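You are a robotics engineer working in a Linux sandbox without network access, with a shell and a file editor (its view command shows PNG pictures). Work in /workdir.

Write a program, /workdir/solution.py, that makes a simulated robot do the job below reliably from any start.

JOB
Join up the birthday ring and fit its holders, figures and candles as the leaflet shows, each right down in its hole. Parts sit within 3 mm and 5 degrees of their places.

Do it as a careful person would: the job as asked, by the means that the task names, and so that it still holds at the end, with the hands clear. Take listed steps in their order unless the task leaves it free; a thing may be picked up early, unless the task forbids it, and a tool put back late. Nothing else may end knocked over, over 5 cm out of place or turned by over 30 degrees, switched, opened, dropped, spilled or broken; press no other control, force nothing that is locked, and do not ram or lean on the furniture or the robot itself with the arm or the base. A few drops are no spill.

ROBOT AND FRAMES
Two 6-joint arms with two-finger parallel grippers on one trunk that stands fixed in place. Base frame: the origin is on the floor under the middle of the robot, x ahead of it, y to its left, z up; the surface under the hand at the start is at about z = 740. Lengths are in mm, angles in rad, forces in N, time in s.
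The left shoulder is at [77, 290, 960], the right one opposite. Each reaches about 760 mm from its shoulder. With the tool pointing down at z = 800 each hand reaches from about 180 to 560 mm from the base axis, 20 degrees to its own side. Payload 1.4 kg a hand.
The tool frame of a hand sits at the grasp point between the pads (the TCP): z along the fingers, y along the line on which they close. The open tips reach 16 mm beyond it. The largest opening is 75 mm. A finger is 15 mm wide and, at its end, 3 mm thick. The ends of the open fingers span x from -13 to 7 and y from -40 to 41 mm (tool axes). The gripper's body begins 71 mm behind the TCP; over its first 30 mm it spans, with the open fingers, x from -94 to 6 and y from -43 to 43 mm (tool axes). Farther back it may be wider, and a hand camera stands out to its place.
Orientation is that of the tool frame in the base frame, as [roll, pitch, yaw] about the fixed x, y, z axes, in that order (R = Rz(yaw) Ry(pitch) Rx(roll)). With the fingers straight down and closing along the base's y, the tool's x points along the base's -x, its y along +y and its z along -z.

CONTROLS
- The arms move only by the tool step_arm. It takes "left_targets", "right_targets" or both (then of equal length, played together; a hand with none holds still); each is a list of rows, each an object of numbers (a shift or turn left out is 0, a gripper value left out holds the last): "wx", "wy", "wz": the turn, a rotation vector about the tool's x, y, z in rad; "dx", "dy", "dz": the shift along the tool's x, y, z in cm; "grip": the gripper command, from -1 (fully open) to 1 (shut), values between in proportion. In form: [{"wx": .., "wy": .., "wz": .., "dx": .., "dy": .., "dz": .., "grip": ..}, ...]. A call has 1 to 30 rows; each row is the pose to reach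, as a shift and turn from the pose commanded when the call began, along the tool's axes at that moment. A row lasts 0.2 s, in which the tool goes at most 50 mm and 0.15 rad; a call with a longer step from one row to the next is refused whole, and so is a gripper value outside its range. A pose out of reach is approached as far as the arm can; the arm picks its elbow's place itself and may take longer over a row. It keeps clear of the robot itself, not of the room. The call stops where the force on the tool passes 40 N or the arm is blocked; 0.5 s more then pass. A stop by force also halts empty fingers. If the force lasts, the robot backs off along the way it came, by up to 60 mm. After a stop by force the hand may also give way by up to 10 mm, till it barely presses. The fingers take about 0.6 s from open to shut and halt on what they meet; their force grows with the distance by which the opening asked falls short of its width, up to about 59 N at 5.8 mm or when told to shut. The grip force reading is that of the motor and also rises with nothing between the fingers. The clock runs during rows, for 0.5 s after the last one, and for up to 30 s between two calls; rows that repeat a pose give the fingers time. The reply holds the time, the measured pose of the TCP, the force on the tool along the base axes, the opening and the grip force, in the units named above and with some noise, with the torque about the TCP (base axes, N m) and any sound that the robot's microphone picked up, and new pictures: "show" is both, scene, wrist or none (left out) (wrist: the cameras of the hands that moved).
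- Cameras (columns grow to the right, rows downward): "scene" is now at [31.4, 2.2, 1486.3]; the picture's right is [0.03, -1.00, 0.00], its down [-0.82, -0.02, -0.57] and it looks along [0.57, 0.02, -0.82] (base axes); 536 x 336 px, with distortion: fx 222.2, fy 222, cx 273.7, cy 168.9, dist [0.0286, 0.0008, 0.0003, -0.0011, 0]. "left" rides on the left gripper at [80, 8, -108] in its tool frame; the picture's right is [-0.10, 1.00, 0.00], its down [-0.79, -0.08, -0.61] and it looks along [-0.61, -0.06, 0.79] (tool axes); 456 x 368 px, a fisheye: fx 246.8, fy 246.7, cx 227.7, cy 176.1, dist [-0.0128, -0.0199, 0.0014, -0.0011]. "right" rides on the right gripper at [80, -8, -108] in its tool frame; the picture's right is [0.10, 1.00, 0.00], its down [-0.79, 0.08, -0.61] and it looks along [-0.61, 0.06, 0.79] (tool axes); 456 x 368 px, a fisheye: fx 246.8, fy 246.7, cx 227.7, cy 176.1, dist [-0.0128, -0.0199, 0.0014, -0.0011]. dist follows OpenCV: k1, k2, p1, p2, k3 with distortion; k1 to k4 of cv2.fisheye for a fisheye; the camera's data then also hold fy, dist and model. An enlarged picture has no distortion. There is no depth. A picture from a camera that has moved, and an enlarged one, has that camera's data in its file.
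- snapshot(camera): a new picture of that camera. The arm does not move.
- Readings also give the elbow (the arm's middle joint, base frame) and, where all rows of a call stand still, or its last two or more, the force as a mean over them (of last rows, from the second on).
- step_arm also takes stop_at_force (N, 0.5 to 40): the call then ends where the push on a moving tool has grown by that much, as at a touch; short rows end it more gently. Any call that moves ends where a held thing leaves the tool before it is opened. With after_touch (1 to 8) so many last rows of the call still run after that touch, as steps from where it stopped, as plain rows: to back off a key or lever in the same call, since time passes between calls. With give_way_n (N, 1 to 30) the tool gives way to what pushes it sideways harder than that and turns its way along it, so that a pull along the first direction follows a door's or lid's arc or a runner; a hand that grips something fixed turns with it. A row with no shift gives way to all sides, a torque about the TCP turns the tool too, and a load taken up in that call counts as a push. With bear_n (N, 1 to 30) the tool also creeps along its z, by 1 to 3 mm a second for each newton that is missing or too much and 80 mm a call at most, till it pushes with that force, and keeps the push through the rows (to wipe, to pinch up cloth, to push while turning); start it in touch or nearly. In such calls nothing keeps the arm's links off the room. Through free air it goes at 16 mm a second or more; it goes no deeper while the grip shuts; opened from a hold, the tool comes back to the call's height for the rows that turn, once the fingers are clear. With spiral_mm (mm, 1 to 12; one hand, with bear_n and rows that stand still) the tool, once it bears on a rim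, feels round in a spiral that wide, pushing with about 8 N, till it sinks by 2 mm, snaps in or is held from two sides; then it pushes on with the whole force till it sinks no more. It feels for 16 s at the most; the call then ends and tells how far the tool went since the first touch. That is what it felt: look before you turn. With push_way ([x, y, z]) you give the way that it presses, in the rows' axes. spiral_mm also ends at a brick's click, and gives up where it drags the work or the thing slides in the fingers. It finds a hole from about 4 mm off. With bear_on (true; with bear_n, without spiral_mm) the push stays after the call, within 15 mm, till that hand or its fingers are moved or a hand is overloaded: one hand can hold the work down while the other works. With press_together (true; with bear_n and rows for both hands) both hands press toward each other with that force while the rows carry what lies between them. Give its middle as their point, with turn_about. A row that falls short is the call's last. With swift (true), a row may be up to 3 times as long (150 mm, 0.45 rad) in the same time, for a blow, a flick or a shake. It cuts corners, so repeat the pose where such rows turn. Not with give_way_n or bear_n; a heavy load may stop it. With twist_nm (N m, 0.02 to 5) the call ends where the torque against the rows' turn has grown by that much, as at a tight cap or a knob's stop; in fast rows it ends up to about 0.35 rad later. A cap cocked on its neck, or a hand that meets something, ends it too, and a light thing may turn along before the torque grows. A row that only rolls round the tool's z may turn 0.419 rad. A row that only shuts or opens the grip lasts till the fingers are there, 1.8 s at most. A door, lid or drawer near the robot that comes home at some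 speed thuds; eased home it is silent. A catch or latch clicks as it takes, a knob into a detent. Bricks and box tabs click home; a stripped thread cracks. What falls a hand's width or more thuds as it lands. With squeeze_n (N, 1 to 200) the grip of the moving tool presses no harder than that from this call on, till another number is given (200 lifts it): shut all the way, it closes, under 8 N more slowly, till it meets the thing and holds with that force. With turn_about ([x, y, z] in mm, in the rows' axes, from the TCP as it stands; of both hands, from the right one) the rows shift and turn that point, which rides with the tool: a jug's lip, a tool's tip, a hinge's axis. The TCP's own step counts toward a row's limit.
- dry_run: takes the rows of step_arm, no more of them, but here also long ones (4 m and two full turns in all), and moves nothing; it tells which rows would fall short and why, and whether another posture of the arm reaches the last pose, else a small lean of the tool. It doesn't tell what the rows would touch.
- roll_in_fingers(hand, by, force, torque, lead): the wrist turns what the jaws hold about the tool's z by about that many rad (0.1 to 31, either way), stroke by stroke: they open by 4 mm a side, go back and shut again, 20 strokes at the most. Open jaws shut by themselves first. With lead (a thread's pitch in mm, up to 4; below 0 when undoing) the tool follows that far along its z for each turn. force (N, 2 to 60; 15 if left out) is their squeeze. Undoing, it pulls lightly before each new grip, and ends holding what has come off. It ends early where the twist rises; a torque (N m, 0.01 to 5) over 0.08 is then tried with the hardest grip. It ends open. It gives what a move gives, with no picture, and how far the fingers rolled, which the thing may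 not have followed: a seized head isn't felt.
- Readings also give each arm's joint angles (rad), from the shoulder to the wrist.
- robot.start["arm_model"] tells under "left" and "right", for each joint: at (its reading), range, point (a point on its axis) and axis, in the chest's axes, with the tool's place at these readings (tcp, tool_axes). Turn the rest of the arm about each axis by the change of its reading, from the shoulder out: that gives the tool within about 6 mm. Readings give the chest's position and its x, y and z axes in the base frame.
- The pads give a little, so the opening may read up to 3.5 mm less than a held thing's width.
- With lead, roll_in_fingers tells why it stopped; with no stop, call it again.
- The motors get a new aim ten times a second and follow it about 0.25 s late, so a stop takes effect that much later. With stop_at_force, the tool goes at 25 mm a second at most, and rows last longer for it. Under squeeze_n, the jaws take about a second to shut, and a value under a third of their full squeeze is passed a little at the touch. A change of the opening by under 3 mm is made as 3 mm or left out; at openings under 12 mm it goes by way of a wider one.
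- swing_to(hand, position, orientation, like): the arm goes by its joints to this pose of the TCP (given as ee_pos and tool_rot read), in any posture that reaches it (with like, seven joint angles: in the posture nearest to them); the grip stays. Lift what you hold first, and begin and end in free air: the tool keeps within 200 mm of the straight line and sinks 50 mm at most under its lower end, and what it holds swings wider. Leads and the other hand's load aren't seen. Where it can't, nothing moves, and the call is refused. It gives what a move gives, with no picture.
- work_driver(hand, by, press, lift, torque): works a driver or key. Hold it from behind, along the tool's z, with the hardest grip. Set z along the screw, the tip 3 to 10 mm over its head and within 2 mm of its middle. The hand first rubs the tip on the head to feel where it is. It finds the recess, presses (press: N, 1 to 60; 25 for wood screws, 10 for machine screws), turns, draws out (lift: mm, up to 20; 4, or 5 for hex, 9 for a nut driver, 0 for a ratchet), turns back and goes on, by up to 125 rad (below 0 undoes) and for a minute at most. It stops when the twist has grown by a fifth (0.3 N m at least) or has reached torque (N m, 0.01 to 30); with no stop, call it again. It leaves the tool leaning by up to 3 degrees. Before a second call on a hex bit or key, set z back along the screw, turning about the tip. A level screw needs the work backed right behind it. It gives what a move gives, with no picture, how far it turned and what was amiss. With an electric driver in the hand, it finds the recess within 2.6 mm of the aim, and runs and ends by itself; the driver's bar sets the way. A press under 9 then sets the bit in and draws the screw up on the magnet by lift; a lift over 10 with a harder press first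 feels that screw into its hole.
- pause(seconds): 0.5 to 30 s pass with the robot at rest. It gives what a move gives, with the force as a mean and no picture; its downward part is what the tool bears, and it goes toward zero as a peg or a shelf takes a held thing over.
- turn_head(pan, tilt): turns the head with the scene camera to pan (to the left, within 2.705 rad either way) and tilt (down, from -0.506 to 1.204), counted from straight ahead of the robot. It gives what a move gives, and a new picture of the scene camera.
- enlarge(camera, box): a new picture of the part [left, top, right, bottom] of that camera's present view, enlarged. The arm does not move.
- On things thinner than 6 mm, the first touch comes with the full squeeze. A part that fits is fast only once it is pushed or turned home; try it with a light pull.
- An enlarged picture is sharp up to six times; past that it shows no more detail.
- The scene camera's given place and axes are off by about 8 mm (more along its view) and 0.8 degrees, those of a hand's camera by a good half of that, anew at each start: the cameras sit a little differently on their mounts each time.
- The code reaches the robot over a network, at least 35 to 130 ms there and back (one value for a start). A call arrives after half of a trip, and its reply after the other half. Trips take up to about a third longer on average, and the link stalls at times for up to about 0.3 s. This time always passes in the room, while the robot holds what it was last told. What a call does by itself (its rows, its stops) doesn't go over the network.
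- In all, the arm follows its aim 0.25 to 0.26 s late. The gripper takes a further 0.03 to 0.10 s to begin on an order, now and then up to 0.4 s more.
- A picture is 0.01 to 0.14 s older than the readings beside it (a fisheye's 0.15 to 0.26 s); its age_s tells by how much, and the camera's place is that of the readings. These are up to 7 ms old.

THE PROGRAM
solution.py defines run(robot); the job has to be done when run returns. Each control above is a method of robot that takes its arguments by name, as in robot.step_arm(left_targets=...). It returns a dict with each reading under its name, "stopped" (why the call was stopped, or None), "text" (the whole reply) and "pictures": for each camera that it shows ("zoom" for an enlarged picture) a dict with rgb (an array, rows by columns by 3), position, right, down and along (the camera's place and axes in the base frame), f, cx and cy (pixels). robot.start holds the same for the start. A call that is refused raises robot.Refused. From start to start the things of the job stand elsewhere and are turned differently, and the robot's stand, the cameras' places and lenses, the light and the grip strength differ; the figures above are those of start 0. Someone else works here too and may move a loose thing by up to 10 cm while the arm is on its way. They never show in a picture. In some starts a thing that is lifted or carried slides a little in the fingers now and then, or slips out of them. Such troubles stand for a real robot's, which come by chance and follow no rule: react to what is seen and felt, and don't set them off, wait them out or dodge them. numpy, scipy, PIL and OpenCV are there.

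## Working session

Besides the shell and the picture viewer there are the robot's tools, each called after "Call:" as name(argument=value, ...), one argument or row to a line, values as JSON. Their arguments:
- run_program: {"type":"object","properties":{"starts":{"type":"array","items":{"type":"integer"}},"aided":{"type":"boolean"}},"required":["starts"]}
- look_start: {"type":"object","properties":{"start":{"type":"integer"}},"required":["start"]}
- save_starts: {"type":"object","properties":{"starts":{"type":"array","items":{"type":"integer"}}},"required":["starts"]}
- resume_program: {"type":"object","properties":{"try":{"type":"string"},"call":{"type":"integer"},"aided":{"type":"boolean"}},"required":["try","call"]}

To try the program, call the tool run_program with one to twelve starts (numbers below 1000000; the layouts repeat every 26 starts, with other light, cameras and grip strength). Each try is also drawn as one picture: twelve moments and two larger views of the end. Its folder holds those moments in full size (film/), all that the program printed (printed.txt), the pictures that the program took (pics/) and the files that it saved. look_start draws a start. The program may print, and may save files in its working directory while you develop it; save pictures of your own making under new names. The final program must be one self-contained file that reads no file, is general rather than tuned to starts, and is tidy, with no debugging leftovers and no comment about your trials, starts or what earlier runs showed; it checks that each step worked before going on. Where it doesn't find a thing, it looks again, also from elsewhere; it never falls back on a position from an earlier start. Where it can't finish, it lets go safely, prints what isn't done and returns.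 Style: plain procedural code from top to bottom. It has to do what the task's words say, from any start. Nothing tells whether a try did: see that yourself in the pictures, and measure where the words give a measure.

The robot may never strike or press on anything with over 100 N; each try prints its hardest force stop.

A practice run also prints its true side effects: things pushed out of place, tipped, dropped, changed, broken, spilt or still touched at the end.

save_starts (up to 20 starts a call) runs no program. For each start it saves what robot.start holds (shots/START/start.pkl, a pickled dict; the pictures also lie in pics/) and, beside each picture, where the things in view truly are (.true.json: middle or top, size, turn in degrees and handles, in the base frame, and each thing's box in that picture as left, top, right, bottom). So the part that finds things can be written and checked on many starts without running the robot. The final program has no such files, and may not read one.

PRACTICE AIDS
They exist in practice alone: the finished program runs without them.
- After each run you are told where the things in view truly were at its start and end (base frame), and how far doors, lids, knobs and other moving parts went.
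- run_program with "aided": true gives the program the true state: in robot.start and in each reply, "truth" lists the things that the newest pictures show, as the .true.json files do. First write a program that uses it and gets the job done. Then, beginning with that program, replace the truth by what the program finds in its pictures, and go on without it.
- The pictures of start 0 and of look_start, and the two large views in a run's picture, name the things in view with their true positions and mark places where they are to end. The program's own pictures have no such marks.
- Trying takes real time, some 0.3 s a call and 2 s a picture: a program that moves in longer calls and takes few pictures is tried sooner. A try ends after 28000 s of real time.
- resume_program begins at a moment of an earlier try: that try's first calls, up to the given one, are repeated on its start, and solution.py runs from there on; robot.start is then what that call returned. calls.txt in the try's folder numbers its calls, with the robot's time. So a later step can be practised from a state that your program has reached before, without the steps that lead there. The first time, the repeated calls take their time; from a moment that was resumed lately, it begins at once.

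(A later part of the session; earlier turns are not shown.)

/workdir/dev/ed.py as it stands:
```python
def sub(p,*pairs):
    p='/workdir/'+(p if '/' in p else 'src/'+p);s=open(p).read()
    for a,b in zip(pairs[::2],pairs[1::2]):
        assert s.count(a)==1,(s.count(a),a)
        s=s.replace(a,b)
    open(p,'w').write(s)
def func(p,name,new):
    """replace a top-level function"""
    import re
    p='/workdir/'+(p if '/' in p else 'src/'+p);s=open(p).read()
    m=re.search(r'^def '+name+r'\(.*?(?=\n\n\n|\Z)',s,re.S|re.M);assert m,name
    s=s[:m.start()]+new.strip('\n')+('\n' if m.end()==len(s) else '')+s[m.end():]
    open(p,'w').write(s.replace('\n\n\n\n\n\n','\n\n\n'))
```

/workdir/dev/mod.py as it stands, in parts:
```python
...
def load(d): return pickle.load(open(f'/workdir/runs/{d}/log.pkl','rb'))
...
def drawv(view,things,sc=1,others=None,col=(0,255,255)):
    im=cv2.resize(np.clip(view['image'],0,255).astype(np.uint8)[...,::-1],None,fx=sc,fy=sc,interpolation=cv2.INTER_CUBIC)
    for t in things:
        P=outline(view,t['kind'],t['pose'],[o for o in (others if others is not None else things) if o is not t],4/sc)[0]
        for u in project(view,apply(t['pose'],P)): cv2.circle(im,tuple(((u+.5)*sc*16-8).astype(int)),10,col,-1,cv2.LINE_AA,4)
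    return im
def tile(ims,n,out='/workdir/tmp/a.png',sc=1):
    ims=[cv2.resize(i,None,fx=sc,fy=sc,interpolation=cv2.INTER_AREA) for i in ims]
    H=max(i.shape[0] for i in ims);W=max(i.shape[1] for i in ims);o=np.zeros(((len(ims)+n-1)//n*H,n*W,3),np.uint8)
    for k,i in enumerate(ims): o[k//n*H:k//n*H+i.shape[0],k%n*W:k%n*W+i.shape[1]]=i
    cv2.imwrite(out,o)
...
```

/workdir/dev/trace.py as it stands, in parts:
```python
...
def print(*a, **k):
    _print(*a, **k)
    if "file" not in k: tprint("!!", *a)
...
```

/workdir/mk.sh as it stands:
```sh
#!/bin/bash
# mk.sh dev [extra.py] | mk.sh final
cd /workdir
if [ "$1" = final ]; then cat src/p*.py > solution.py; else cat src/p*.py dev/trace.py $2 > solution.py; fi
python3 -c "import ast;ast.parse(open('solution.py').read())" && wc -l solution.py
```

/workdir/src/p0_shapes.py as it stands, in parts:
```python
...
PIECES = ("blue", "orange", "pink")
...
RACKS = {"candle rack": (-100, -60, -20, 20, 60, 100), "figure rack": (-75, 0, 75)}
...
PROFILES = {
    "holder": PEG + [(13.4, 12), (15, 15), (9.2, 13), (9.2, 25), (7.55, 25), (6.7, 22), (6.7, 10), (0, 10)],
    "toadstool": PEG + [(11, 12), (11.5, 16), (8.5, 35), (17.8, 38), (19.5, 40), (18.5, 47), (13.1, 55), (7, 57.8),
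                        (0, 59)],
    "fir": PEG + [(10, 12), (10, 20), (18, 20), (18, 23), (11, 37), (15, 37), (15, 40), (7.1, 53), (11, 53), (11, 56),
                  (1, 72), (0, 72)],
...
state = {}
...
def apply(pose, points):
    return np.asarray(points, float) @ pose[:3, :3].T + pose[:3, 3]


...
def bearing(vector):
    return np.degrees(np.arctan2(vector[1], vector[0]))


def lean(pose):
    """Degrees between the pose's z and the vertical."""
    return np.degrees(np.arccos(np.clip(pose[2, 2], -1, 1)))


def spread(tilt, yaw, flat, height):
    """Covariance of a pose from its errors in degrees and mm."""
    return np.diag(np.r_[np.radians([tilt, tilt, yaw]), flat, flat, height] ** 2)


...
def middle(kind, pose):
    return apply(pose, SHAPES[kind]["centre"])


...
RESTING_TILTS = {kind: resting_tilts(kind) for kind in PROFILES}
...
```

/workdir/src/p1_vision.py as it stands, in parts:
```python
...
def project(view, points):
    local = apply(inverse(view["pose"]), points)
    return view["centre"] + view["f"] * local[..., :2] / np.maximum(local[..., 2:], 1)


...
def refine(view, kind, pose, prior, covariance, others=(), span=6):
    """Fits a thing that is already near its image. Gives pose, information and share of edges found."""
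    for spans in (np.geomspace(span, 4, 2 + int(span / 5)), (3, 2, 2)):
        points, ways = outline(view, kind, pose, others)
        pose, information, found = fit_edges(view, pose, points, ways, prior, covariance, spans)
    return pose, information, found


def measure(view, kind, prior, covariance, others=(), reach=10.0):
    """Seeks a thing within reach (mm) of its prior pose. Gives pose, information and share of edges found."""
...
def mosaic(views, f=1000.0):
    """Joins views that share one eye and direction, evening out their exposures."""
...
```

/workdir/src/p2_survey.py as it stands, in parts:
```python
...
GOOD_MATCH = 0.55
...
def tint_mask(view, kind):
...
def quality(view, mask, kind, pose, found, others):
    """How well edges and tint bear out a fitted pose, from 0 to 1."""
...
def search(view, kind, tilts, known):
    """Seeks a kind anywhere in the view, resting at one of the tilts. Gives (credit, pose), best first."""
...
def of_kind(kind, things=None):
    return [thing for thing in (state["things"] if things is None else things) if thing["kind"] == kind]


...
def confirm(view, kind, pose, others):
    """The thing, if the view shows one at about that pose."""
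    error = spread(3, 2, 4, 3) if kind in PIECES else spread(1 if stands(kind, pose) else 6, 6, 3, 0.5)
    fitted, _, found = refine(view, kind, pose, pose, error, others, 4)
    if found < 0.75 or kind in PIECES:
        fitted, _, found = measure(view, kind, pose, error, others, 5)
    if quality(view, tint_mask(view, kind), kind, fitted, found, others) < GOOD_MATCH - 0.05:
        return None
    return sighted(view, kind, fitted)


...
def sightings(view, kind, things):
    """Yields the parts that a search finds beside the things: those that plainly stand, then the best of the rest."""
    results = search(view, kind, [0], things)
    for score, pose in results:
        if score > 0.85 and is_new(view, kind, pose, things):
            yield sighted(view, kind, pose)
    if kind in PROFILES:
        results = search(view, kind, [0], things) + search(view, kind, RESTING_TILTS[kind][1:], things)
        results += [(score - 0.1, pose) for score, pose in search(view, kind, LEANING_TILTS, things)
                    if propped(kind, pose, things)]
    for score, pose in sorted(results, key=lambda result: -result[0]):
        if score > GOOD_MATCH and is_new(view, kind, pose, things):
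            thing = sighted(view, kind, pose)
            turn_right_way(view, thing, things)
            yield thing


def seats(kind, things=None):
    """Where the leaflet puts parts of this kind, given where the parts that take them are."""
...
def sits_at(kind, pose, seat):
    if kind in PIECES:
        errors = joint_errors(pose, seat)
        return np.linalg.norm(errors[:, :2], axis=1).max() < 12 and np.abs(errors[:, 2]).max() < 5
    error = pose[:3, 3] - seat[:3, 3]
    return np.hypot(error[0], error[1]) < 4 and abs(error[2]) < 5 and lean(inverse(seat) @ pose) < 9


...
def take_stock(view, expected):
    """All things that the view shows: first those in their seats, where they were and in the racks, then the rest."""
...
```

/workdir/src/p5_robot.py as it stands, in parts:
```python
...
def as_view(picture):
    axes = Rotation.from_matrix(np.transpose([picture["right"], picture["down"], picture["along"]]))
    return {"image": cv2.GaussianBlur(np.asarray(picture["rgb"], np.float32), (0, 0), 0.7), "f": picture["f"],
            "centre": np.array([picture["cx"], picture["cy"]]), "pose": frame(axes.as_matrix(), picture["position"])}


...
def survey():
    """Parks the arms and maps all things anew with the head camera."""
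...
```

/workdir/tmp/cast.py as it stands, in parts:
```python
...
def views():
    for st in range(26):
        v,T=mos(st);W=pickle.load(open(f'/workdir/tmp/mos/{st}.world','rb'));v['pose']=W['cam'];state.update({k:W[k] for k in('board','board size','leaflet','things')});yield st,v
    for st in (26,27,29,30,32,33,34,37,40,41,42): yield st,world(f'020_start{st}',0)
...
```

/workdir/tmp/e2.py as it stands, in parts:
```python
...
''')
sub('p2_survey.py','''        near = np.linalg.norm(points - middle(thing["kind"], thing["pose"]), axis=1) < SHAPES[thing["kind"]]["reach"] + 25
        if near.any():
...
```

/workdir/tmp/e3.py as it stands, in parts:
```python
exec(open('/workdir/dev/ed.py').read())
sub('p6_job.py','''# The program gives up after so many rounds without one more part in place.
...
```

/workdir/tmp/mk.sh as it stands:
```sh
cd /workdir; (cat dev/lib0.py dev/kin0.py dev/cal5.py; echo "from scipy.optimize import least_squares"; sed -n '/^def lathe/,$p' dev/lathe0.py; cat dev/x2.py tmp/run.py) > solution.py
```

```bash
cd /workdir; cat tmp/cast.py | head -20 | cut -c1-250; cat > tmp/sv5.py <<'E'
# sv5.py starts..: first survey; print the turned parts that do not stand, and differences to the old map
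exec(open('/workdir/tmp/cast.py').read().split("if  __name__")[0])
cv2.setNumThreads(1)
for i,(st,v) in enumerate(views()):
    if str(st) not in sys.argv[1:]: continue
    old=state['things'];T=take_stock(v,take_stock(v,[t for t in old if t['kind'] in PIECES or t['kind'] in RACKS]))
    d=lambda t:'%s(%d,%d,%d/%d)'%(t['kind'][:3],*middle(t['kind'],t['pose']),lean(t['pose']))
    same=lambda t,o:t['kind']==o['kind'] and np.linalg.norm(t['pose'][:3,3]-o['pose'][:3,3])<6
    print(st,len(T),'lying',*[d(t) for t in T if t['kind'] in PROFILES and lean(t['pose'])>5],'| new',*[d(t) for t in T if not any(same(t,o) for o in old)],'| old',*[d(t) for t in old if not any(same(t,o) for o in T)],flush=True)
E
(OMP_NUM_THREADS=1 python3 tmp/sv5.py 1 8 21 32 > tmp/o1.txt 2>&1 &  OMP_NUM_THREADS=1 python3 tmp/sv5.py 26 29 30 > tmp/o2.txt 2>&1; wait); cat tmp/o1.txt tmp/o2.txt | cut -c1-260
```

```text
exec(open('/workdir/tmp/pl3.py').read().split("if __name__")[0])
def views():
    for st in range(26):
        v,T=mos(st);W=pickle.load(open(f'/workdir/tmp/mos/{st}.world','rb'));v['pose']=W['cam'];state.update({k:W[k] for k in('board','board size','leaflet','things')});yield st,v
    for st in (26,27,29,30,32,33,34,37,40,41,42): yield st,world(f'020_start{st}',0)
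if  __name__=='__main__':
  for st,v in views():
    tint_mask(v,'holder');d,l=state['board size']/2
    B=project(v,apply(state['board'],[(x,y,0) for x in np.linspace(-d+10,d-10,30) for y in np.linspace(-l+10,l-10,60)]))[None]
    T=project(v,apply(state['board'],[(x,y,-8) for x in np.linspace(-d+10,d-10,30) for y in np.linspace(-l-120,-l-20,20)]))[None]
    L=project(v,apply(state['board'],[(x,y,0) for x in np.linspace(d+25,d+60,10) for y in np.linspace(state['leaflet'][0]+20,state['leaflet'][1]-20,40)]))[None]
    Hh=np.vstack([project(v,apply(t['pose'],tint_spots('holder'))) for t in of_kind('holder')[:4]])[None]
    Cc=np.vstack([project(v,apply(t['pose'],tint_spots('candle'))) for t in of_kind('candle')])[None]
    f=lambda P:'%3.0f %.2f %.1f'%tuple(np.median(sample(v['hsv'],P)[0],0))
    print('%2d'%st,'board',f(B),'table',f(T),'leaf',f(L),'hold',f(Hh),'cand',f(Cc),'| tinted board %.2f table %.2f leaf %.2f'%tuple(sample(tint_mask(v,'holder'),P).mean() for P in (B,T,L)))
1 20 lying hol(251,-183,760/173) | new hol(251,-183,760/173) | old hol(250,-182,760/0)
8 20 lying | new | old
21 20 lying hol(260,-154,751/65) | new | old
32 20 lying hol(375,-148,751/62) hol(279,-156,751/65) | new hol(375,-148,751/62) hol(279,-156,751/65) | old hol(571,228,752/126) hol(573,142,752/126)
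26 20 lying fir(507,-249,755/100) | new hol(512,489,768/0) | old hol(315,14,760/0)
29 20 lying hol(323,-215,751/65) | new | old
30 20 lying | new | old
```

```bash
cd /workdir; cat > tmp/q2.py <<'E'
exec(open('/workdir/tmp/cast.py').read().split("if  __name__")[0])
cv2.setNumThreads(1)
ims=[]
for i,(st,v) in enumerate(views()):
    old=state['things'];mask=tint_mask(v,'holder');o=[]
    P=[t for t in old if t['kind'] in PIECES]
    for seat in seats('holder',P):
        if any(sits_at('holder',t['pose'],seat) for t in of_kind('holder',old)): tag='*'
        else: tag=''
        others=[t for t in old if t['kind']!='holder']
        error = spread(1, 6, 3, 0.5)
        fitted, _, found = refine(v, 'holder', seat, seat, error, others, 4)
        if found < 0.75: fitted, _, found = measure(v, 'holder', seat, error, others, 5)
        q=quality(v,mask,'holder',fitted,found,others)
        if q>0.4 or tag:
            o.append('%d%s(%.0f)'%(100*q,tag,np.linalg.norm(fitted[:3,3]-seat[:3,3])))
            if q>0.47 and not tag:
                c=project(v,middle('holder',fitted)).astype(int);im=drawv(v,[dict(kind='holder',pose=fitted)],4,others);ims.append(im[4*c[1]-150:4*c[1]+150,4*c[0]-150:4*c[0]+150])
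    if o: print(st,*o,end=' | ')
tile(ims,4)
E
OMP_NUM_THREADS=1 python3 tmp/q2.py
```

```text
0 46(12) | 6 42(13) | 8 48(11) | 15 41(12) | 17 45(11) | 21 40(13) | 24 45(5) | 25 42(11) | 26 51(12) | 27 40(12) | 30 40(12) | 32 42(13) | 34 42(12) | 40 40(14) | 42 41(14) | 
```

View /workdir/tmp/a.png

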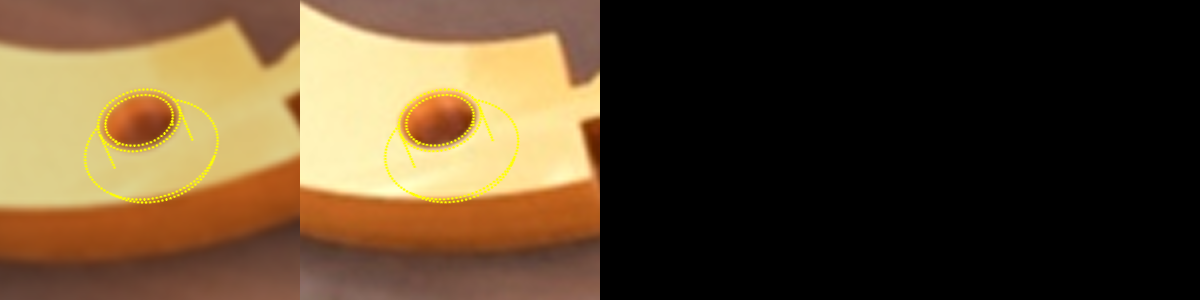

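```bash
cd /workdir; cat > tmp/e4.py <<'E'
exec(open('/workdir/dev/ed.py').read())
sub('p2_survey.py','''    if quality(view, tint_mask(view, kind), kind, fitted, found, others) < GOOD_MATCH - 0.05:
''','''    strayed = max(np.linalg.norm(middle(kind, fitted) - middle(kind, pose)) - 5, 0)
    if quality(view, tint_mask(view, kind), kind, fitted, found, others) < GOOD_MATCH - 0.05 + strayed / 50:
''','''        results = search(view, kind, [0], things) + search(view, kind, RESTING_TILTS[kind][1:], things)
''','''        results = [(score + 0.08, pose) for score, pose in search(view, kind, [0], things)]
        results += search(view, kind, RESTING_TILTS[kind][1:], things)
''')
E
python3 tmp/e4.py; (OMP_NUM_THREADS=1 python3 tmp/sv5.py 1 3 6 21 32 14 > tmp/o1.txt 2>&1 &  (OMP_NUM_THREADS=1 python3 tmp/sv5.py 26 29 30; OMP_NUM_THREADS=1 python3 tmp/sv4.py 021_start44 021_start38) > tmp/o2.txt 2>&1; wait); cat tmp/o1.txt tmp/o2.txt | cut -c1-200
```

```text
1 20 lying | new | old
3 20 lying hol(338,-208,751/65) | new | old
6 20 lying hol(380,-147,751/63) hol(284,-154,750/68) | new | old
14 20 lying fir(480,-260,755/100) hol(331,-210,751/65) | new | old
21 20 lying hol(260,-154,751/65) | new | old
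32 20 lying hol(375,-148,751/62) hol(279,-156,751/65) | new hol(375,-148,751/62) hol(279,-156,751/65) | old hol(571,228,752/126) hol(573,142,752/126)
26 20 lying fir(507,-249,755/100) | new | old
29 20 lying hol(323,-215,751/65) | new | old
30 20 lying | new | old
44 1 20 holS:58@1 holS:58@1 holL: holN:58@25 | new | old 50s
44 2 19 peaS: peaS: peaL: peaN: | new | old 27s
44 3 20 peaS:63@2 peaS:63@2 peaL:110@110 peaN:93@25 | new pea(248,160,761/110) | old pea(239,156,781/0) 20s
44 4 20 peaS:66@1 peaS:66@1 peaL:108@76 peaN:74@51 | new pea(321,29,779/76) | old pea(328,31,781/0) 17s
38 1 20 holS: holS: holL: holN:76@33 | new hol(422,100,776/33) | old 29s
```

```bash
cd /workdir; ./mk.sh final; rm -rf src_022; cp -r src src_022; free -m | head -2; pgrep -fa python | head
```

```text
2184 solution.py
               total        used        free      shared  buff/cache   available
Mem:            3984         375        3079          13         772        3608
```

Call:
run_program(
  starts=[46,48,49,50,51,54,55,66],
)

```text
start 46: the program ran to its end; ended at 990 s after 575 calls; force stops 0; side effects: none; picture: runs/022_start46/film.png
truly, at the start (base frame, mm): blue ring piece middle [430.0, 255.0, 758.0], turned -90.0 degrees; orange ring piece middle [525.0, 596.0, 758.0], turned 99.0 degrees; pink ring piece middle [286.0, 580.0, 758.0], turned 146.0 degrees; candle holder middle [335.0, 65.0, 760.0], turned -90.0 degrees; birthday candle middle [485.0, 90.0, 792.0], turned -90.0 degrees; candle holder middle [362.0, -14.0, 760.0], turned 1.0 degrees; birthday candle middle [485.0, 50.0, 792.0], turned -90.0 degrees; candle holder middle [353.0, -81.0, 760.0], turned -177.0 degrees; birthday candle middle [485.0, 10.0, 792.0], turned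 -90.0 degrees; candle holder middle [267.0, 65.0, 760.0], turned -90.0 degrees; birthday candle middle [485.0, -30.0, 792.0], turned -90.0 degrees; candle holder middle [287.0, -34.0, 760.0], turned -61.0 degrees; birthday candle middle [485.0, -70.0, 792.0], turned -90.0 degrees; candle holder middle [286.0, -108.0, 760.0], turned -98.0 degrees; birthday candle middle [485.0, -110.0, 792.0], turned -90.0 degrees; toadstool figure middle [410.0, -10.0, 777.0], turned -90.0 degrees
truly, at the end (base frame, mm): blue ring piece middle [433.0, 254.0, 758.0], turned -91.0 degrees; orange ring piece middle [329.0, 318.0, 758.0], turned 29.0 degrees; pink ring piece middle [326.0, 196.0, 758.0], turned 148.0 degrees; candle holder middle [380.0, 345.0, 768.0], turned -45.0 degrees; birthday candle middle [433.0, 312.0, 810.0], turned -17.0 degrees; candle holder middle [278.0, 228.0, 768.0], turned 35.0 degrees; birthday candle middle [431.0, 196.0, 810.0], turned -78.0 degrees; candle holder middle [376.0, 167.0, 768.0], turned -139.0 degrees; birthday candle middle [381.0, 345.0, 810.0], turned -19.0 degrees; candle holder middle [432.0, 312.0, 768.0], turned -41.0 degrees; birthday candle middle [279.0, 289.0, 810.0], turned -30.0 degrees; candle holder middle [431.0, 196.0, 768.0], turned -25.0 degrees; birthday candle middle [377.0, 167.0, 810.0], turned -90.0 degrees; candle holder middle [279.0, 289.0, 768.0], turned -37.0 degrees; birthday candle middle [278.0, 228.0, 810.0], turned -42.0 degrees; toadstool figure middle [452.0, 254.0, 785.0], turned -54.0 degrees
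The ring is complete.

start 48: the program ran to its end; ended at 356 s after 188 calls; force stops 0; side effects: none; picture: runs/022_start48/film.png
truly, at the start (base frame, mm): blue ring piece middle [430.0, 255.0, 758.0], turned -90.0 degrees; orange ring piece middle [483.0, 561.0, 758.0], turned 109.0 degrees; pink ring piece middle [293.0, 549.0, 758.0], turned -36.0 degrees; candle holder middle [336.0, 47.0, 760.0], turned -162.0 degrees; birthday candle middle [485.0, 90.0, 792.0], turned -90.0 degrees; candle holder middle [322.0, -28.0, 760.0], turned 83.0 degrees; birthday candle middle [485.0, 50.0, 792.0], turned -90.0 degrees; candle holder middle [367.0, -101.0, 760.0], turned -141.0 degrees; birthday candle middle [485.0, 10.0, 792.0], turned -90.0 degrees; candle holder middle [265.0, 37.0, 760.0], turned 83.0 degrees; birthday candle middle [485.0, -30.0, 792.0], turned -90.0 degrees; candle holder middle [267.0, -10.0, 760.0], turned -90.0 degrees; birthday candle middle [485.0, -70.0, 792.0], turned -90.0 degrees; candle holder middle [267.0, -85.0, 760.0], turned -90.0 degrees; birthday candle middle [485.0, -110.0, 792.0], turned -90.0 degrees; toadstool figure middle [410.0, -10.0, 777.0], turned -90.0 degrees
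truly, at the end (base frame, mm): blue ring piece middle [430.0, 255.0, 758.0], turned -90.0 degrees; orange ring piece middle [483.0, 561.0, 758.0], turned 109.0 degrees; pink ring piece middle [293.0, 549.0, 758.0], turned -36.0 degrees; candle holder middle [336.0, 47.0, 760.0], turned -162.0 degrees; birthday candle middle [485.0, 90.0, 792.0], turned -90.0 degrees; candle holder middle [322.0, -28.0, 760.0], turned 83.0 degrees; birthday candle middle [485.0, 50.0, 792.0], turned -90.0 degrees; candle holder middle [367.0, -101.0, 760.0], turned -141.0 degrees; birthday candle middle [485.0, 10.0, 792.0], turned -90.0 degrees; candle holder middle [265.0, 37.0, 760.0], turned 83.0 degrees; birthday candle middle [485.0, -30.0, 792.0], turned -90.0 degrees; candle holder middle [267.0, -10.0, 760.0], turned -90.0 degrees; birthday candle middle [485.0, -70.0, 792.0], turned -90.0 degrees; candle holder middle [267.0, -85.0, 760.0], turned -90.0 degrees; birthday candle middle [485.0, -110.0, 792.0], turned -90.0 degrees; toadstool figure middle [410.0, -10.0, 777.0], turned -90.0 degrees
Trying again: there is no way to move the blue
Trying again: there is no way to move the blue
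Trying again: there is no way to move the blue
Trying again: there is no way to move the blue
Trying again: there is no way to move the blue
Trying again: there is no way to move the blue
Trying again: there is no way to move the blue
Trying again: there is no way to move the blue
Trying again: there is no way to move the blue
Trying again: there is no way to move the blue
Trying again: there is no way to move the blue
Trying again: there is no way to move the blue
Trying again: there is no way to move the blue
Trying again: there is no way to move the blue
Not done: blue, orange, pink, holder, toadstool, fir, pear, candle

start 49: the program ran to its end; ended at 1266 s after 750 calls; force stops 0; side effects: none; picture: runs/022_start49/film.png
truly, at the start (base frame, mm): blue ring piece middle [480.0, 155.0, 758.0], turned -90.0 degrees; orange ring piece middle [562.0, 477.0, 758.0], turned -75.0 degrees; pink ring piece middle [372.0, 458.0, 758.0], turned 111.0 degrees; candle holder middle [385.0, -35.0, 760.0], turned -90.0 degrees; birthday candle middle [535.0, -10.0, 792.0], turned -90.0 degrees; candle holder middle [406.0, -84.0, 760.0], turned -81.0 degrees; birthday candle middle [535.0, -50.0, 792.0], turned -90.0 degrees; candle holder middle [391.0, -175.0, 760.0], turned 57.0 degrees; birthday candle middle [535.0, -90.0, 792.0], turned -90.0 degrees; candle holder middle [322.0, -50.0, 760.0], turned 131.0 degrees; birthday candle middle [535.0, -130.0, 792.0], turned -90.0 degrees; candle holder middle [336.0, -125.0, 760.0], turned -85.0 degrees; birthday candle middle [535.0, -170.0, 792.0], turned -90.0 degrees; candle holder middle [336.0, -207.0, 760.0], turned 20.0 degrees; birthday candle middle [535.0, -210.0, 792.0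], turned -90.0 degrees; toadstool figure middle [460.0, -110.0, 777.0], turned -90.0 degrees
truly, at the end (base frame, mm): blue ring piece middle [483.0, 155.0, 758.0], turned -90.0 degrees; orange ring piece middle [378.0, 216.0, 758.0], turned 30.0 degrees; pink ring piece middle [378.0, 94.0, 758.0], turned 150.0 degrees; candle holder middle [429.0, 244.0, 768.0], turned -55.0 degrees; birthday candle middle [482.0, 213.0, 810.0], turned -78.0 degrees; candle holder middle [329.0, 185.0, 768.0], turned -50.0 degrees; birthday candle middle [429.0, 244.0, 810.0], turned -77.0 degrees; candle holder middle [430.0, 67.0, 768.0], turned 52.0 degrees; birthday candle middle [329.0, 124.0, 810.0], turned -52.0 degrees; candle holder middle [482.0, 213.0, 768.0], turned 167.0 degrees; birthday candle middle [483.0, 98.0, 810.0], turned -42.0 degrees; candle holder middle [482.0, 98.0, 768.0], turned -53.0 degrees; birthday candle middle [329.0, 186.0, 810.0], turned -29.0 degrees; candle holder middle [329.0, 124.0, 768.0], turned 72.0 degrees; birthday candle middle [430.0, 67.0, 810.0], turned -53.0 degrees; toadstool figure middle [503.0, 156.0, 785.0], turned -54.0 degrees
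Trying again: the fir did not go into its place
The ring is complete.

start 50: the program ran to its end; ended at 1009 s after 578 calls; force stops 0; side effects: none; picture: runs/022_start50/film.png
truly, at the start (base frame, mm): blue ring piece middle [480.0, 305.0, 758.0], turned -90.0 degrees; orange ring piece middle [577.0, 640.0, 758.0], turned 85.0 degrees; pink ring piece middle [345.0, 643.0, 758.0], turned 82.0 degrees; candle holder middle [370.0, 91.0, 760.0], turned -120.0 degrees; birthday candle middle [535.0, 140.0, 792.0], turned -90.0 degrees; candle holder middle [374.0, 18.0, 760.0], turned 63.0 degrees; birthday candle middle [535.0, 100.0, 792.0], turned -90.0 degrees; candle holder middle [407.0, -33.0, 760.0], turned 100.0 degrees; birthday candle middle [535.0, 60.0, 792.0], turned -90.0 degrees; candle holder middle [317.0, 115.0, 760.0], turned -90.0 degrees; birthday candle middle [535.0, 20.0, 792.0], turned -90.0 degrees; candle holder middle [317.0, 40.0, 760.0], turned -90.0 degrees; birthday candle middle [535.0, -20.0, 792.0], turned -90.0 degrees; candle holder middle [330.0, -83.0, 760.0], turned -17.0 degrees; birthday candle middle [535.0, -60.0, 792.0], turned -90.0 degrees; toadstool figure middle [460.0, 40.0, 777.0], turned -90.0 degrees
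truly, at the end (base frame, mm): blue ring piece middle [485.0, 303.0, 758.0], turned -91.0 degrees; orange ring piece middle [381.0, 366.0, 758.0], turned 29.0 degrees; pink ring piece middle [379.0, 244.0, 758.0], turned 149.0 degrees; candle holder middle [433.0, 393.0, 768.0], turned -74.0 degrees; birthday candle middle [486.0, 361.0, 810.0], turned -5.0 degrees; candle holder middle [483.0, 245.0, 768.0], turned 101.0 degrees; birthday candle middle [433.0, 393.0, 810.0], turned -65.0 degrees; candle holder middle [330.0, 275.0, 768.0], turned 144.0 degrees; birthday candle middle [483.0, 245.0, 810.0], turned -90.0 degrees; candle holder middle [331.0, 338.0, 768.0], turned -44.0 degrees; birthday candle middle [332.0, 338.0, 810.0], turned -54.0 degrees; candle holder middle [485.0, 361.0, 768.0], turned -30.0 degrees; birthday candle middle [430.0, 215.0, 810.0], turned -78.0 degrees; candle holder middle [429.0, 215.0, 768.0], turned 30.0 degrees; birthday candle middle [331.0, 275.0, 810.0], turned -115.0 degrees; toadstool figure middle [505.0, 303.0, 785.0], turned -54.0 degrees
Trying again: the candle did not go into its place
The ring is complete.

start 51: the program ran to its end; ended at 1046 s after 611 calls; force stops 0; side effects: none; picture: runs/022_start51/film.png
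truly, at the start (base frame, mm): blue ring piece middle [480.0, 205.0, 758.0], turned -90.0 degrees; orange ring piece middle [525.0, 517.0, 758.0], turned 98.0 degrees; pink ring piece middle [346.0, 543.0, 758.0], turned 137.0 degrees; candle holder middle [385.0, 15.0, 760.0], turned -90.0 degrees; birthday candle middle [535.0, 40.0, 792.0], turned -90.0 degrees; candle holder middle [385.0, -60.0, 760.0], turned -90.0 degrees; birthday candle middle [535.0, 0.0, 792.0], turned -90.0 degrees; candle holder middle [364.0, -194.0, 752.0], turned -71.0 degrees; birthday candle middle [535.0, -40.0, 792.0], turned -90.0 degrees; candle holder middle [331.0, 1.0, 760.0], turned -176.0 degrees; birthday candle middle [535.0, -80.0, 792.0], turned -90.0 degrees; candle holder middle [337.0, -50.0, 760.0], turned 68.0 degrees; birthday candle middle [535.0, -120.0, 792.0], turned -90.0 degrees; candle holder middle [317.0, -135.0, 760.0], turned -90.0 degrees; birthday candle middle [535.0, -160.0, 792.0], turned -90.0 degrees; toadstool figure middle [460.0, -60.0, 777.0], turned -90.0 degrees
truly, at the end (base frame, mm): blue ring piece middle [483.0, 204.0, 758.0], turned -90.0 degrees; orange ring piece middle [378.0, 266.0, 758.0], turned 30.0 degrees; pink ring piece middle [377.0, 144.0, 758.0], turned 150.0 degrees; candle holder middle [482.0, 262.0, 768.0], turned -55.0 degrees; birthday candle middle [483.0, 262.0, 810.0], turned -90.0 degrees; candle holder middle [329.0, 236.0, 768.0], turned -50.0 degrees; birthday candle middle [429.0, 293.0, 810.0], turned -73.0 degrees; candle holder middle [327.0, 175.0, 768.0], turned -43.0 degrees; birthday candle middle [482.0, 146.0, 810.0], turned -90.0 degrees; candle holder middle [481.0, 146.0, 768.0], turned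 -139.0 degrees; birthday candle middle [428.0, 116.0, 810.0], turned -42.0 degrees; candle holder middle [428.0, 293.0, 768.0], turned 117.0 degrees; birthday candle middle [327.0, 174.0, 810.0], turned -55.0 degrees; candle holder middle [428.0, 117.0, 768.0], turned -58.0 degrees; birthday candle middle [329.0, 236.0, 810.0], turned -42.0 degrees; toadstool figure middle [503.0, 204.0, 785.0], turned -66.0 degrees
The ring is complete.

start 54: the program ran to its end; ended at 1179 s after 668 calls; force stops 0; side effects: none; picture: runs/022_start54/film.png
truly, at the start (base frame, mm): blue ring piece middle [480.0, 255.0, 758.0], turned -90.0 degrees; orange ring piece middle [563.0, 593.0, 758.0], turned -104.0 degrees; pink ring piece middle [318.0, 555.0, 758.0], turned -88.0 degrees; candle holder middle [385.0, 65.0, 760.0], turned -90.0 degrees; birthday candle middle [535.0, 90.0, 792.0], turned -90.0 degrees; candle holder middle [407.0, -8.0, 760.0], turned -3.0 degrees; birthday candle middle [535.0, 50.0, 792.0], turned -90.0 degrees; candle holder middle [412.0, -62.0, 760.0], turned 99.0 degrees; birthday candle middle [535.0, 10.0, 792.0], turned -90.0 degrees; candle holder middle [317.0, 65.0, 760.0], turned -90.0 degrees; birthday candle middle [535.0, -30.0, 792.0], turned -90.0 degrees; candle holder middle [348.0, 2.0, 760.0], turned -156.0 degrees; birthday candle middle [535.0, -70.0, 792.0], turned -90.0 degrees; candle holder middle [334.0, -80.0, 760.0], turned 24.0 degrees; birthday candle middle [535.0, -110.0, 792.0], turned -90.0 degrees; toadstool figure middle [460.0, -10.0, 777.0], turned -90.0 degrees
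truly, at the end (base frame, mm): blue ring piece middle [480.0, 256.0, 758.0], turned -89.0 degrees; orange ring piece middle [374.0, 316.0, 758.0], turned 31.0 degrees; pink ring piece middle [376.0, 193.0, 758.0], turned 150.0 degrees; candle holder middle [479.0, 313.0, 768.0], turned -56.0 degrees; birthday candle middle [479.0, 313.0, 810.0], turned -90.0 degrees; candle holder middle [427.0, 166.0, 768.0], turned 43.0 degrees; birthday candle middle [425.0, 344.0, 810.0], turned -67.0 degrees; candle holder middle [326.0, 223.0, 768.0], turned 116.0 degrees; birthday candle middle [480.0, 198.0, 810.0], turned -77.0 degrees; candle holder middle [480.0, 198.0, 768.0], turned -65.0 degrees; birthday candle middle [326.0, 285.0, 810.0], turned -91.0 degrees; candle holder middle [425.0, 344.0, 768.0], turned -101.0 degrees; birthday candle middle [427.0, 166.0, 810.0], turned -67.0 degrees; candle holder middle [326.0, 285.0, 768.0], turned 65.0 degrees; birthday candle middle [327.0, 223.0, 810.0], turned -54.0 degrees; toadstool figure middle [499.0, 256.0, 785.0], turned -54.0 degrees
Trying again: the orange did not go into its place
Trying again: the orange did not go into its place
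The ring is complete.

start 55: the program ran to its end; ended at 1032 s after 598 calls; force stops 0; side effects: none; picture: runs/022_start55/film.png
truly, at the start (base frame, mm): blue ring piece middle [480.0, 205.0, 758.0], turned -90.0 degrees; orange ring piece middle [520.0, 470.0, 758.0], turned -90.0 degrees; pink ring piece middle [353.0, 562.0, 758.0], turned 119.0 degrees; candle holder middle [411.0, -4.0, 760.0], turned -10.0 degrees; birthday candle middle [535.0, 40.0, 792.0], turned -90.0 degrees; candle holder middle [385.0, -60.0, 760.0], turned -90.0 degrees; birthday candle middle [535.0, 0.0, 792.0], turned -90.0 degrees; candle holder middle [371.0, -129.0, 760.0], turned 56.0 degrees; birthday candle middle [535.0, -40.0, 792.0], turned -90.0 degrees; candle holder middle [317.0, 15.0, 760.0], turned -90.0 degrees; birthday candle middle [535.0, -80.0, 792.0], turned -90.0 degrees; candle holder middle [327.0, -52.0, 760.0], turned 1.0 degrees; birthday candle middle [535.0, -120.0, 792.0], turned -90.0 degrees; candle holder middle [338.0, -206.0, 752.0], turned 49.0 degrees; birthday candle middle [535.0, -160.0, 792.0], turned -90.0 degrees; toadstool figure middle [460.0, -60.0, 777.0], turned -90.0 degrees
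truly, at the end (base frame, mm): blue ring piece middle [483.0, 203.0, 758.0], turned -90.0 degrees; orange ring piece middle [377.0, 265.0, 758.0], turned 30.0 degrees; pink ring piece middle [377.0, 143.0, 758.0], turned 150.0 degrees; candle holder middle [482.0, 145.0, 768.0], turned 12.0 degrees; birthday candle middle [482.0, 261.0, 810.0], turned -89.0 degrees; candle holder middle [328.0, 235.0, 768.0], turned -47.0 degrees; birthday candle middle [428.0, 293.0, 810.0], turned -65.0 degrees; candle holder middle [428.0, 116.0, 768.0], turned 70.0 degrees; birthday candle middle [482.0, 145.0, 810.0], turned -90.0 degrees; candle holder middle [482.0, 261.0, 768.0], turned -54.0 degrees; birthday candle middle [328.0, 174.0, 810.0], turned -54.0 degrees; candle holder middle [428.0, 292.0, 768.0], turned 67.0 degrees; birthday candle middle [328.0, 235.0, 810.0], turned -31.0 degrees; candle holder middle [328.0, 173.0, 768.0], turned -65.0 degrees; birthday candle middle [428.0, 115.0, 810.0], turned -53.0 degrees; toadstool figure middle [503.0, 204.0, 785.0], turned -54.0 degrees
The ring is complete.

start 66: the program ran to its end; ended at 1195 s after 664 calls; force stops 0; side effects: none; picture: runs/022_start66/film.png
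truly, at the start (base frame, mm): blue ring piece middle [480.0, 205.0, 758.0], turned -90.0 degrees; orange ring piece middle [541.0, 559.0, 758.0], turned 53.0 degrees; pink ring piece middle [343.0, 507.0, 758.0], turned -60.0 degrees; candle holder middle [385.0, 15.0, 760.0], turned -90.0 degrees; birthday candle middle [535.0, 40.0, 792.0], turned -90.0 degrees; candle holder middle [427.0, -50.0, 760.0], turned -86.0 degrees; birthday candle middle [535.0, 0.0, 792.0], turned -90.0 degrees; candle holder middle [340.0, -204.0, 752.0], turned 2.0 degrees; birthday candle middle [535.0, -40.0, 792.0], turned -90.0 degrees; candle holder middle [317.0, 15.0, 760.0], turned -90.0 degrees; birthday candle middle [535.0, -80.0, 792.0], turned -90.0 degrees; candle holder middle [317.0, -60.0, 760.0], turned -90.0 degrees; birthday candle middle [535.0, -120.0, 792.0], turned -90.0 degrees; candle holder middle [317.0, -135.0, 760.0], turned -90.0 degrees; birthday candle middle [535.0, -160.0, 792.0], turned -90.0 degrees; toadstool figure middle [491.0, -104.0, 777.0], turned 78.0 degrees
truly, at the end (base frame, mm): blue ring piece middle [485.0, 204.0, 758.0], turned -91.0 degrees; orange ring piece middle [380.0, 267.0, 758.0], turned 29.0 degrees; pink ring piece middle [378.0, 145.0, 758.0], turned 149.0 degrees; candle holder middle [483.0, 147.0, 768.0], turned -64.0 degrees; birthday candle middle [485.0, 262.0, 810.0], turned -90.0 degrees; candle holder middle [428.0, 117.0, 768.0], turned -56.0 degrees; birthday candle middle [431.0, 294.0, 810.0], turned -66.0 degrees; candle holder middle [328.0, 176.0, 768.0], turned -117.0 degrees; birthday candle middle [483.0, 147.0, 810.0], turned -67.0 degrees; candle holder middle [485.0, 262.0, 768.0], turned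 -43.0 degrees; birthday candle middle [331.0, 237.0, 810.0], turned -65.0 degrees; candle holder middle [431.0, 294.0, 768.0], turned -23.0 degrees; birthday candle middle [429.0, 117.0, 810.0], turned -42.0 degrees; candle holder middle [330.0, 237.0, 768.0], turned -33.0 degrees; birthday candle middle [328.0, 176.0, 810.0], turned -42.0 degrees; toadstool figure middle [504.0, 204.0, 785.0], turned 90.0 degrees
The ring is complete.
```

```bash
cd /workdir; ls runs/022_start48 runs/022_start48/pics | head -50 | tr '\n' ' '; head -30 runs/022_start48/calls.txt | cut -c1-160; cat runs/022_start48/pics/005*json | cut -c1-600
```

```text
runs/022_start48: calls.txt film film.png pics printed.txt solution.py  runs/022_start48/pics: 000_left.json 000_left.png 000_right.json 000_right.png 000_scene.json 000_scene.png 001_left.json 001_left.png 002_right.json 002_right.png 008_scene.json 008_scene.png 009_zoom.json 009_zoom.png 010_zoom.json 010_zoom.png 011_zoom.json 011_zoom.png 012_zoom.json 012_zoom.png 013_zoom.json 013_zoom.png 014_zoom.json 014_zoom.png 015_zoom.json 015_zoom.png 016_zoom.json 016_zoom.png 017_zoom.json 017_zoom.png 018_zoom.json 018_zoom.png 019_zoom.json 019_zoom.png 020_zoom.json 020_zoom.png 021_scene.json 021_scene.png 022_zoom.json 022_zoom.png 023_zoom.json 1 0.1 s snapshot
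2 0.2 s snapshot
3 4.6 s step_arm
4 5.3 s swing_to
5 8.7 s step_arm
6 9.5 s swing_to
7 10.7 s turn_head
8 10.8 s enlarge
9 10.9 s enlarge
10 10.9 s enlarge
11 11.0 s enlarge
12 11.1 s enlarge
13 11.2 s enlarge
14 11.3 s enlarge
15 11.4 s enlarge
16 11.4 s enlarge
17 11.5 s enlarge
18 11.6 s enlarge
19 11.7 s enlarge
20 42.8 s turn_head
21 42.9 s enlarge
22 43.0 s enlarge
23 43.0 s enlarge
24 43.1 s enlarge
25 43.2 s enlarge
26 43.3 s enlarge
27 43.4 s enlarge
28 43.5 s enlarge
29 43.6 s enlarge
30 43.6 s enlargecat: 'runs/022_start48/pics/005*json': No such file or directory
```

View /workdir/runs/022_start66/film.png

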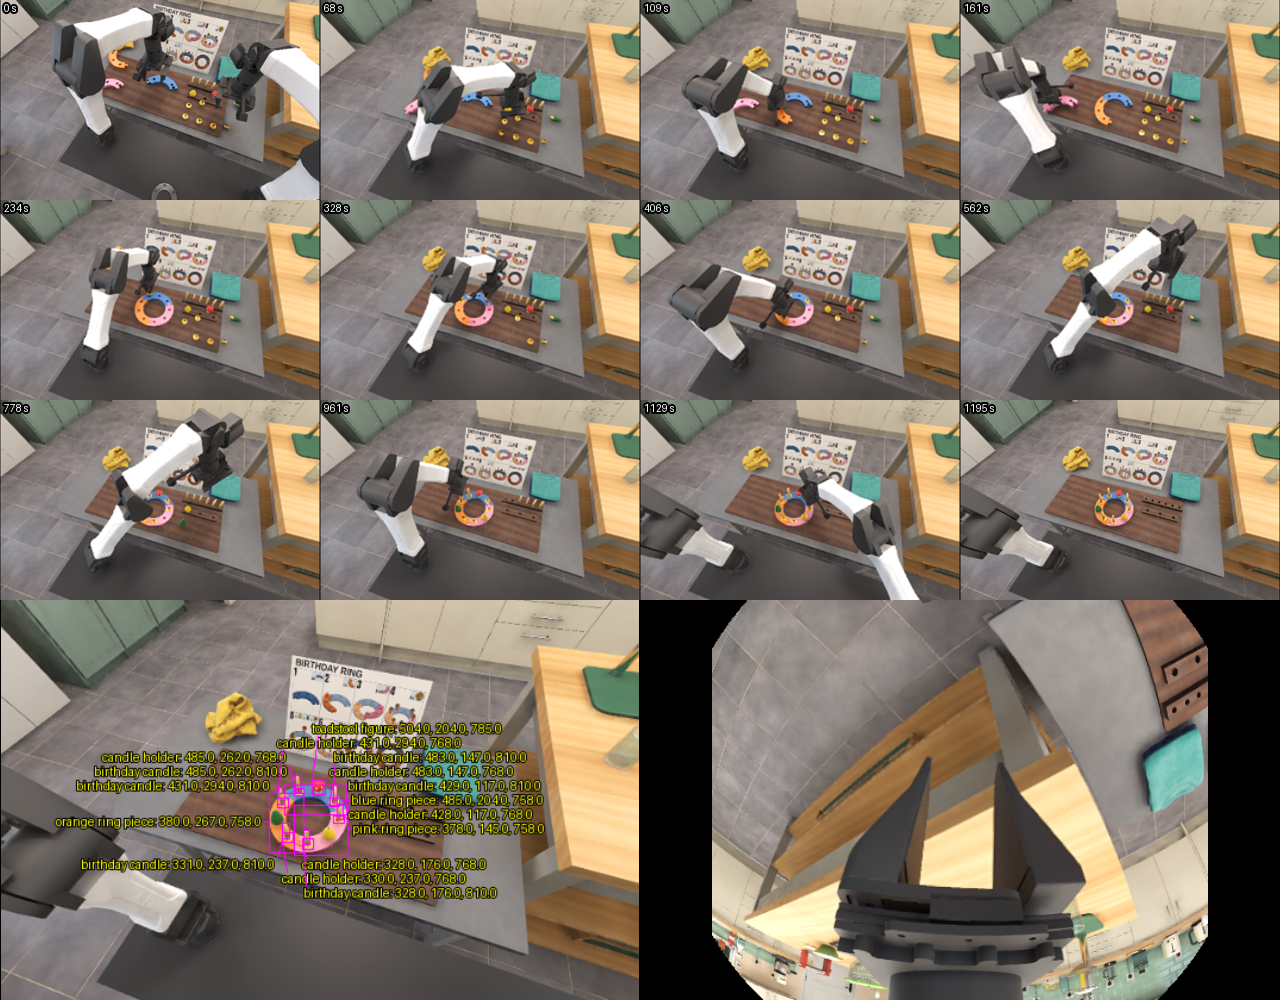

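```bash
cd /workdir; cat runs/022_start48/pics/010_zoom.json | tr -d ' \n' | cut -c1-500; echo; cat > dev/replay.py <<'E'
# helpers to rebuild head views from a run's pics
exec(open('/workdir/dev/mod.py').read())
import json,os
def pic(f):
    j=json.load(open(f[:-4]+'.json'));j=j.get('camera',j) if isinstance(j.get('camera'),dict) else j
    return dict(j,rgb=cv2.imread(f)[...,::-1])
def head_groups(run):
    F=sorted(glob.glob(f'/workdir/runs/{run}/pics/*.png'),key=lambda f:int(os.path.basename(f).split('_')[0]));G=[];cur=None
    for f in F:
        if f.endswith('_scene.png') and '/000_' not in f: cur=[];G.append(cur)
        elif f.endswith('_zoom.png') and cur is not None:
            if json.load(open(f[:-4]+'.json'))['position'][2]>1300: cur.append(f)
            else: cur=None
    return G
def head_mosaic(files): return mosaic([as_view(pic(f)) for f in files])
def first_survey(view):
    global head_view,park
    head_view=lambda: view;park=lambda h: None
    state.clear();state.update({"things": [], "held": None, "busy hand": "left","failed tools": [], "doubts": []});survey()
short=lambda t:'%s(%d,%d,%d/%d)'%(t['kind'][:3],*middle(t['kind'],t['pose']),lean(t['pose']))
E
cat > tmp/q3.py <<'E'
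exec(open('/workdir/dev/replay.py').read())
v=head_mosaic(head_groups('022_start48')[0]);first_survey(v)
print(state['board'][:3,3],bearing(state['board'][:3,0]),state['board size'],state['leaflet']);print(*map(short,state['things']))
im=drawv(v,state['things'])
d,l=state['board size']/2
cv2.polylines(im,[project(v,apply(state['board'],[(d,l,0),(d,-l,0),(-d,-l,0),(-d,l,0)])).astype(np.int32)],True,(0,0,255),2)
m=tint_mask(v,'board')
tile([im,np.dstack([m*255]*3).astype(np.uint8)],1,sc=.6)
E
python3 tmp/q3.py
```

```text
{"position":[26.0,22.3,1484.0],"right":[0.2964,-0.9551,0.0],"down":[-0.8031,-0.2492,-0.5412],"along":[0.5169,0.1604,-0.8409],"f":1050.6,"cx":792.5,"cy":340.6,"age_s":0.033}

[493. 402. 748.] 0.0 [ 40. 166.] (np.float64(-425.0), np.float64(505.0))
blu(431,254,758/0) ora(480,561,758/0) can(516,472,800/45) can(485,503,795/135) can(465,475,801/42) can(492,494,801/43) can(446,620,795/132) can(437,549,779/101) hol(442,525,776/125) hol(448,543,778/127) hol(480,489,772/129)
```

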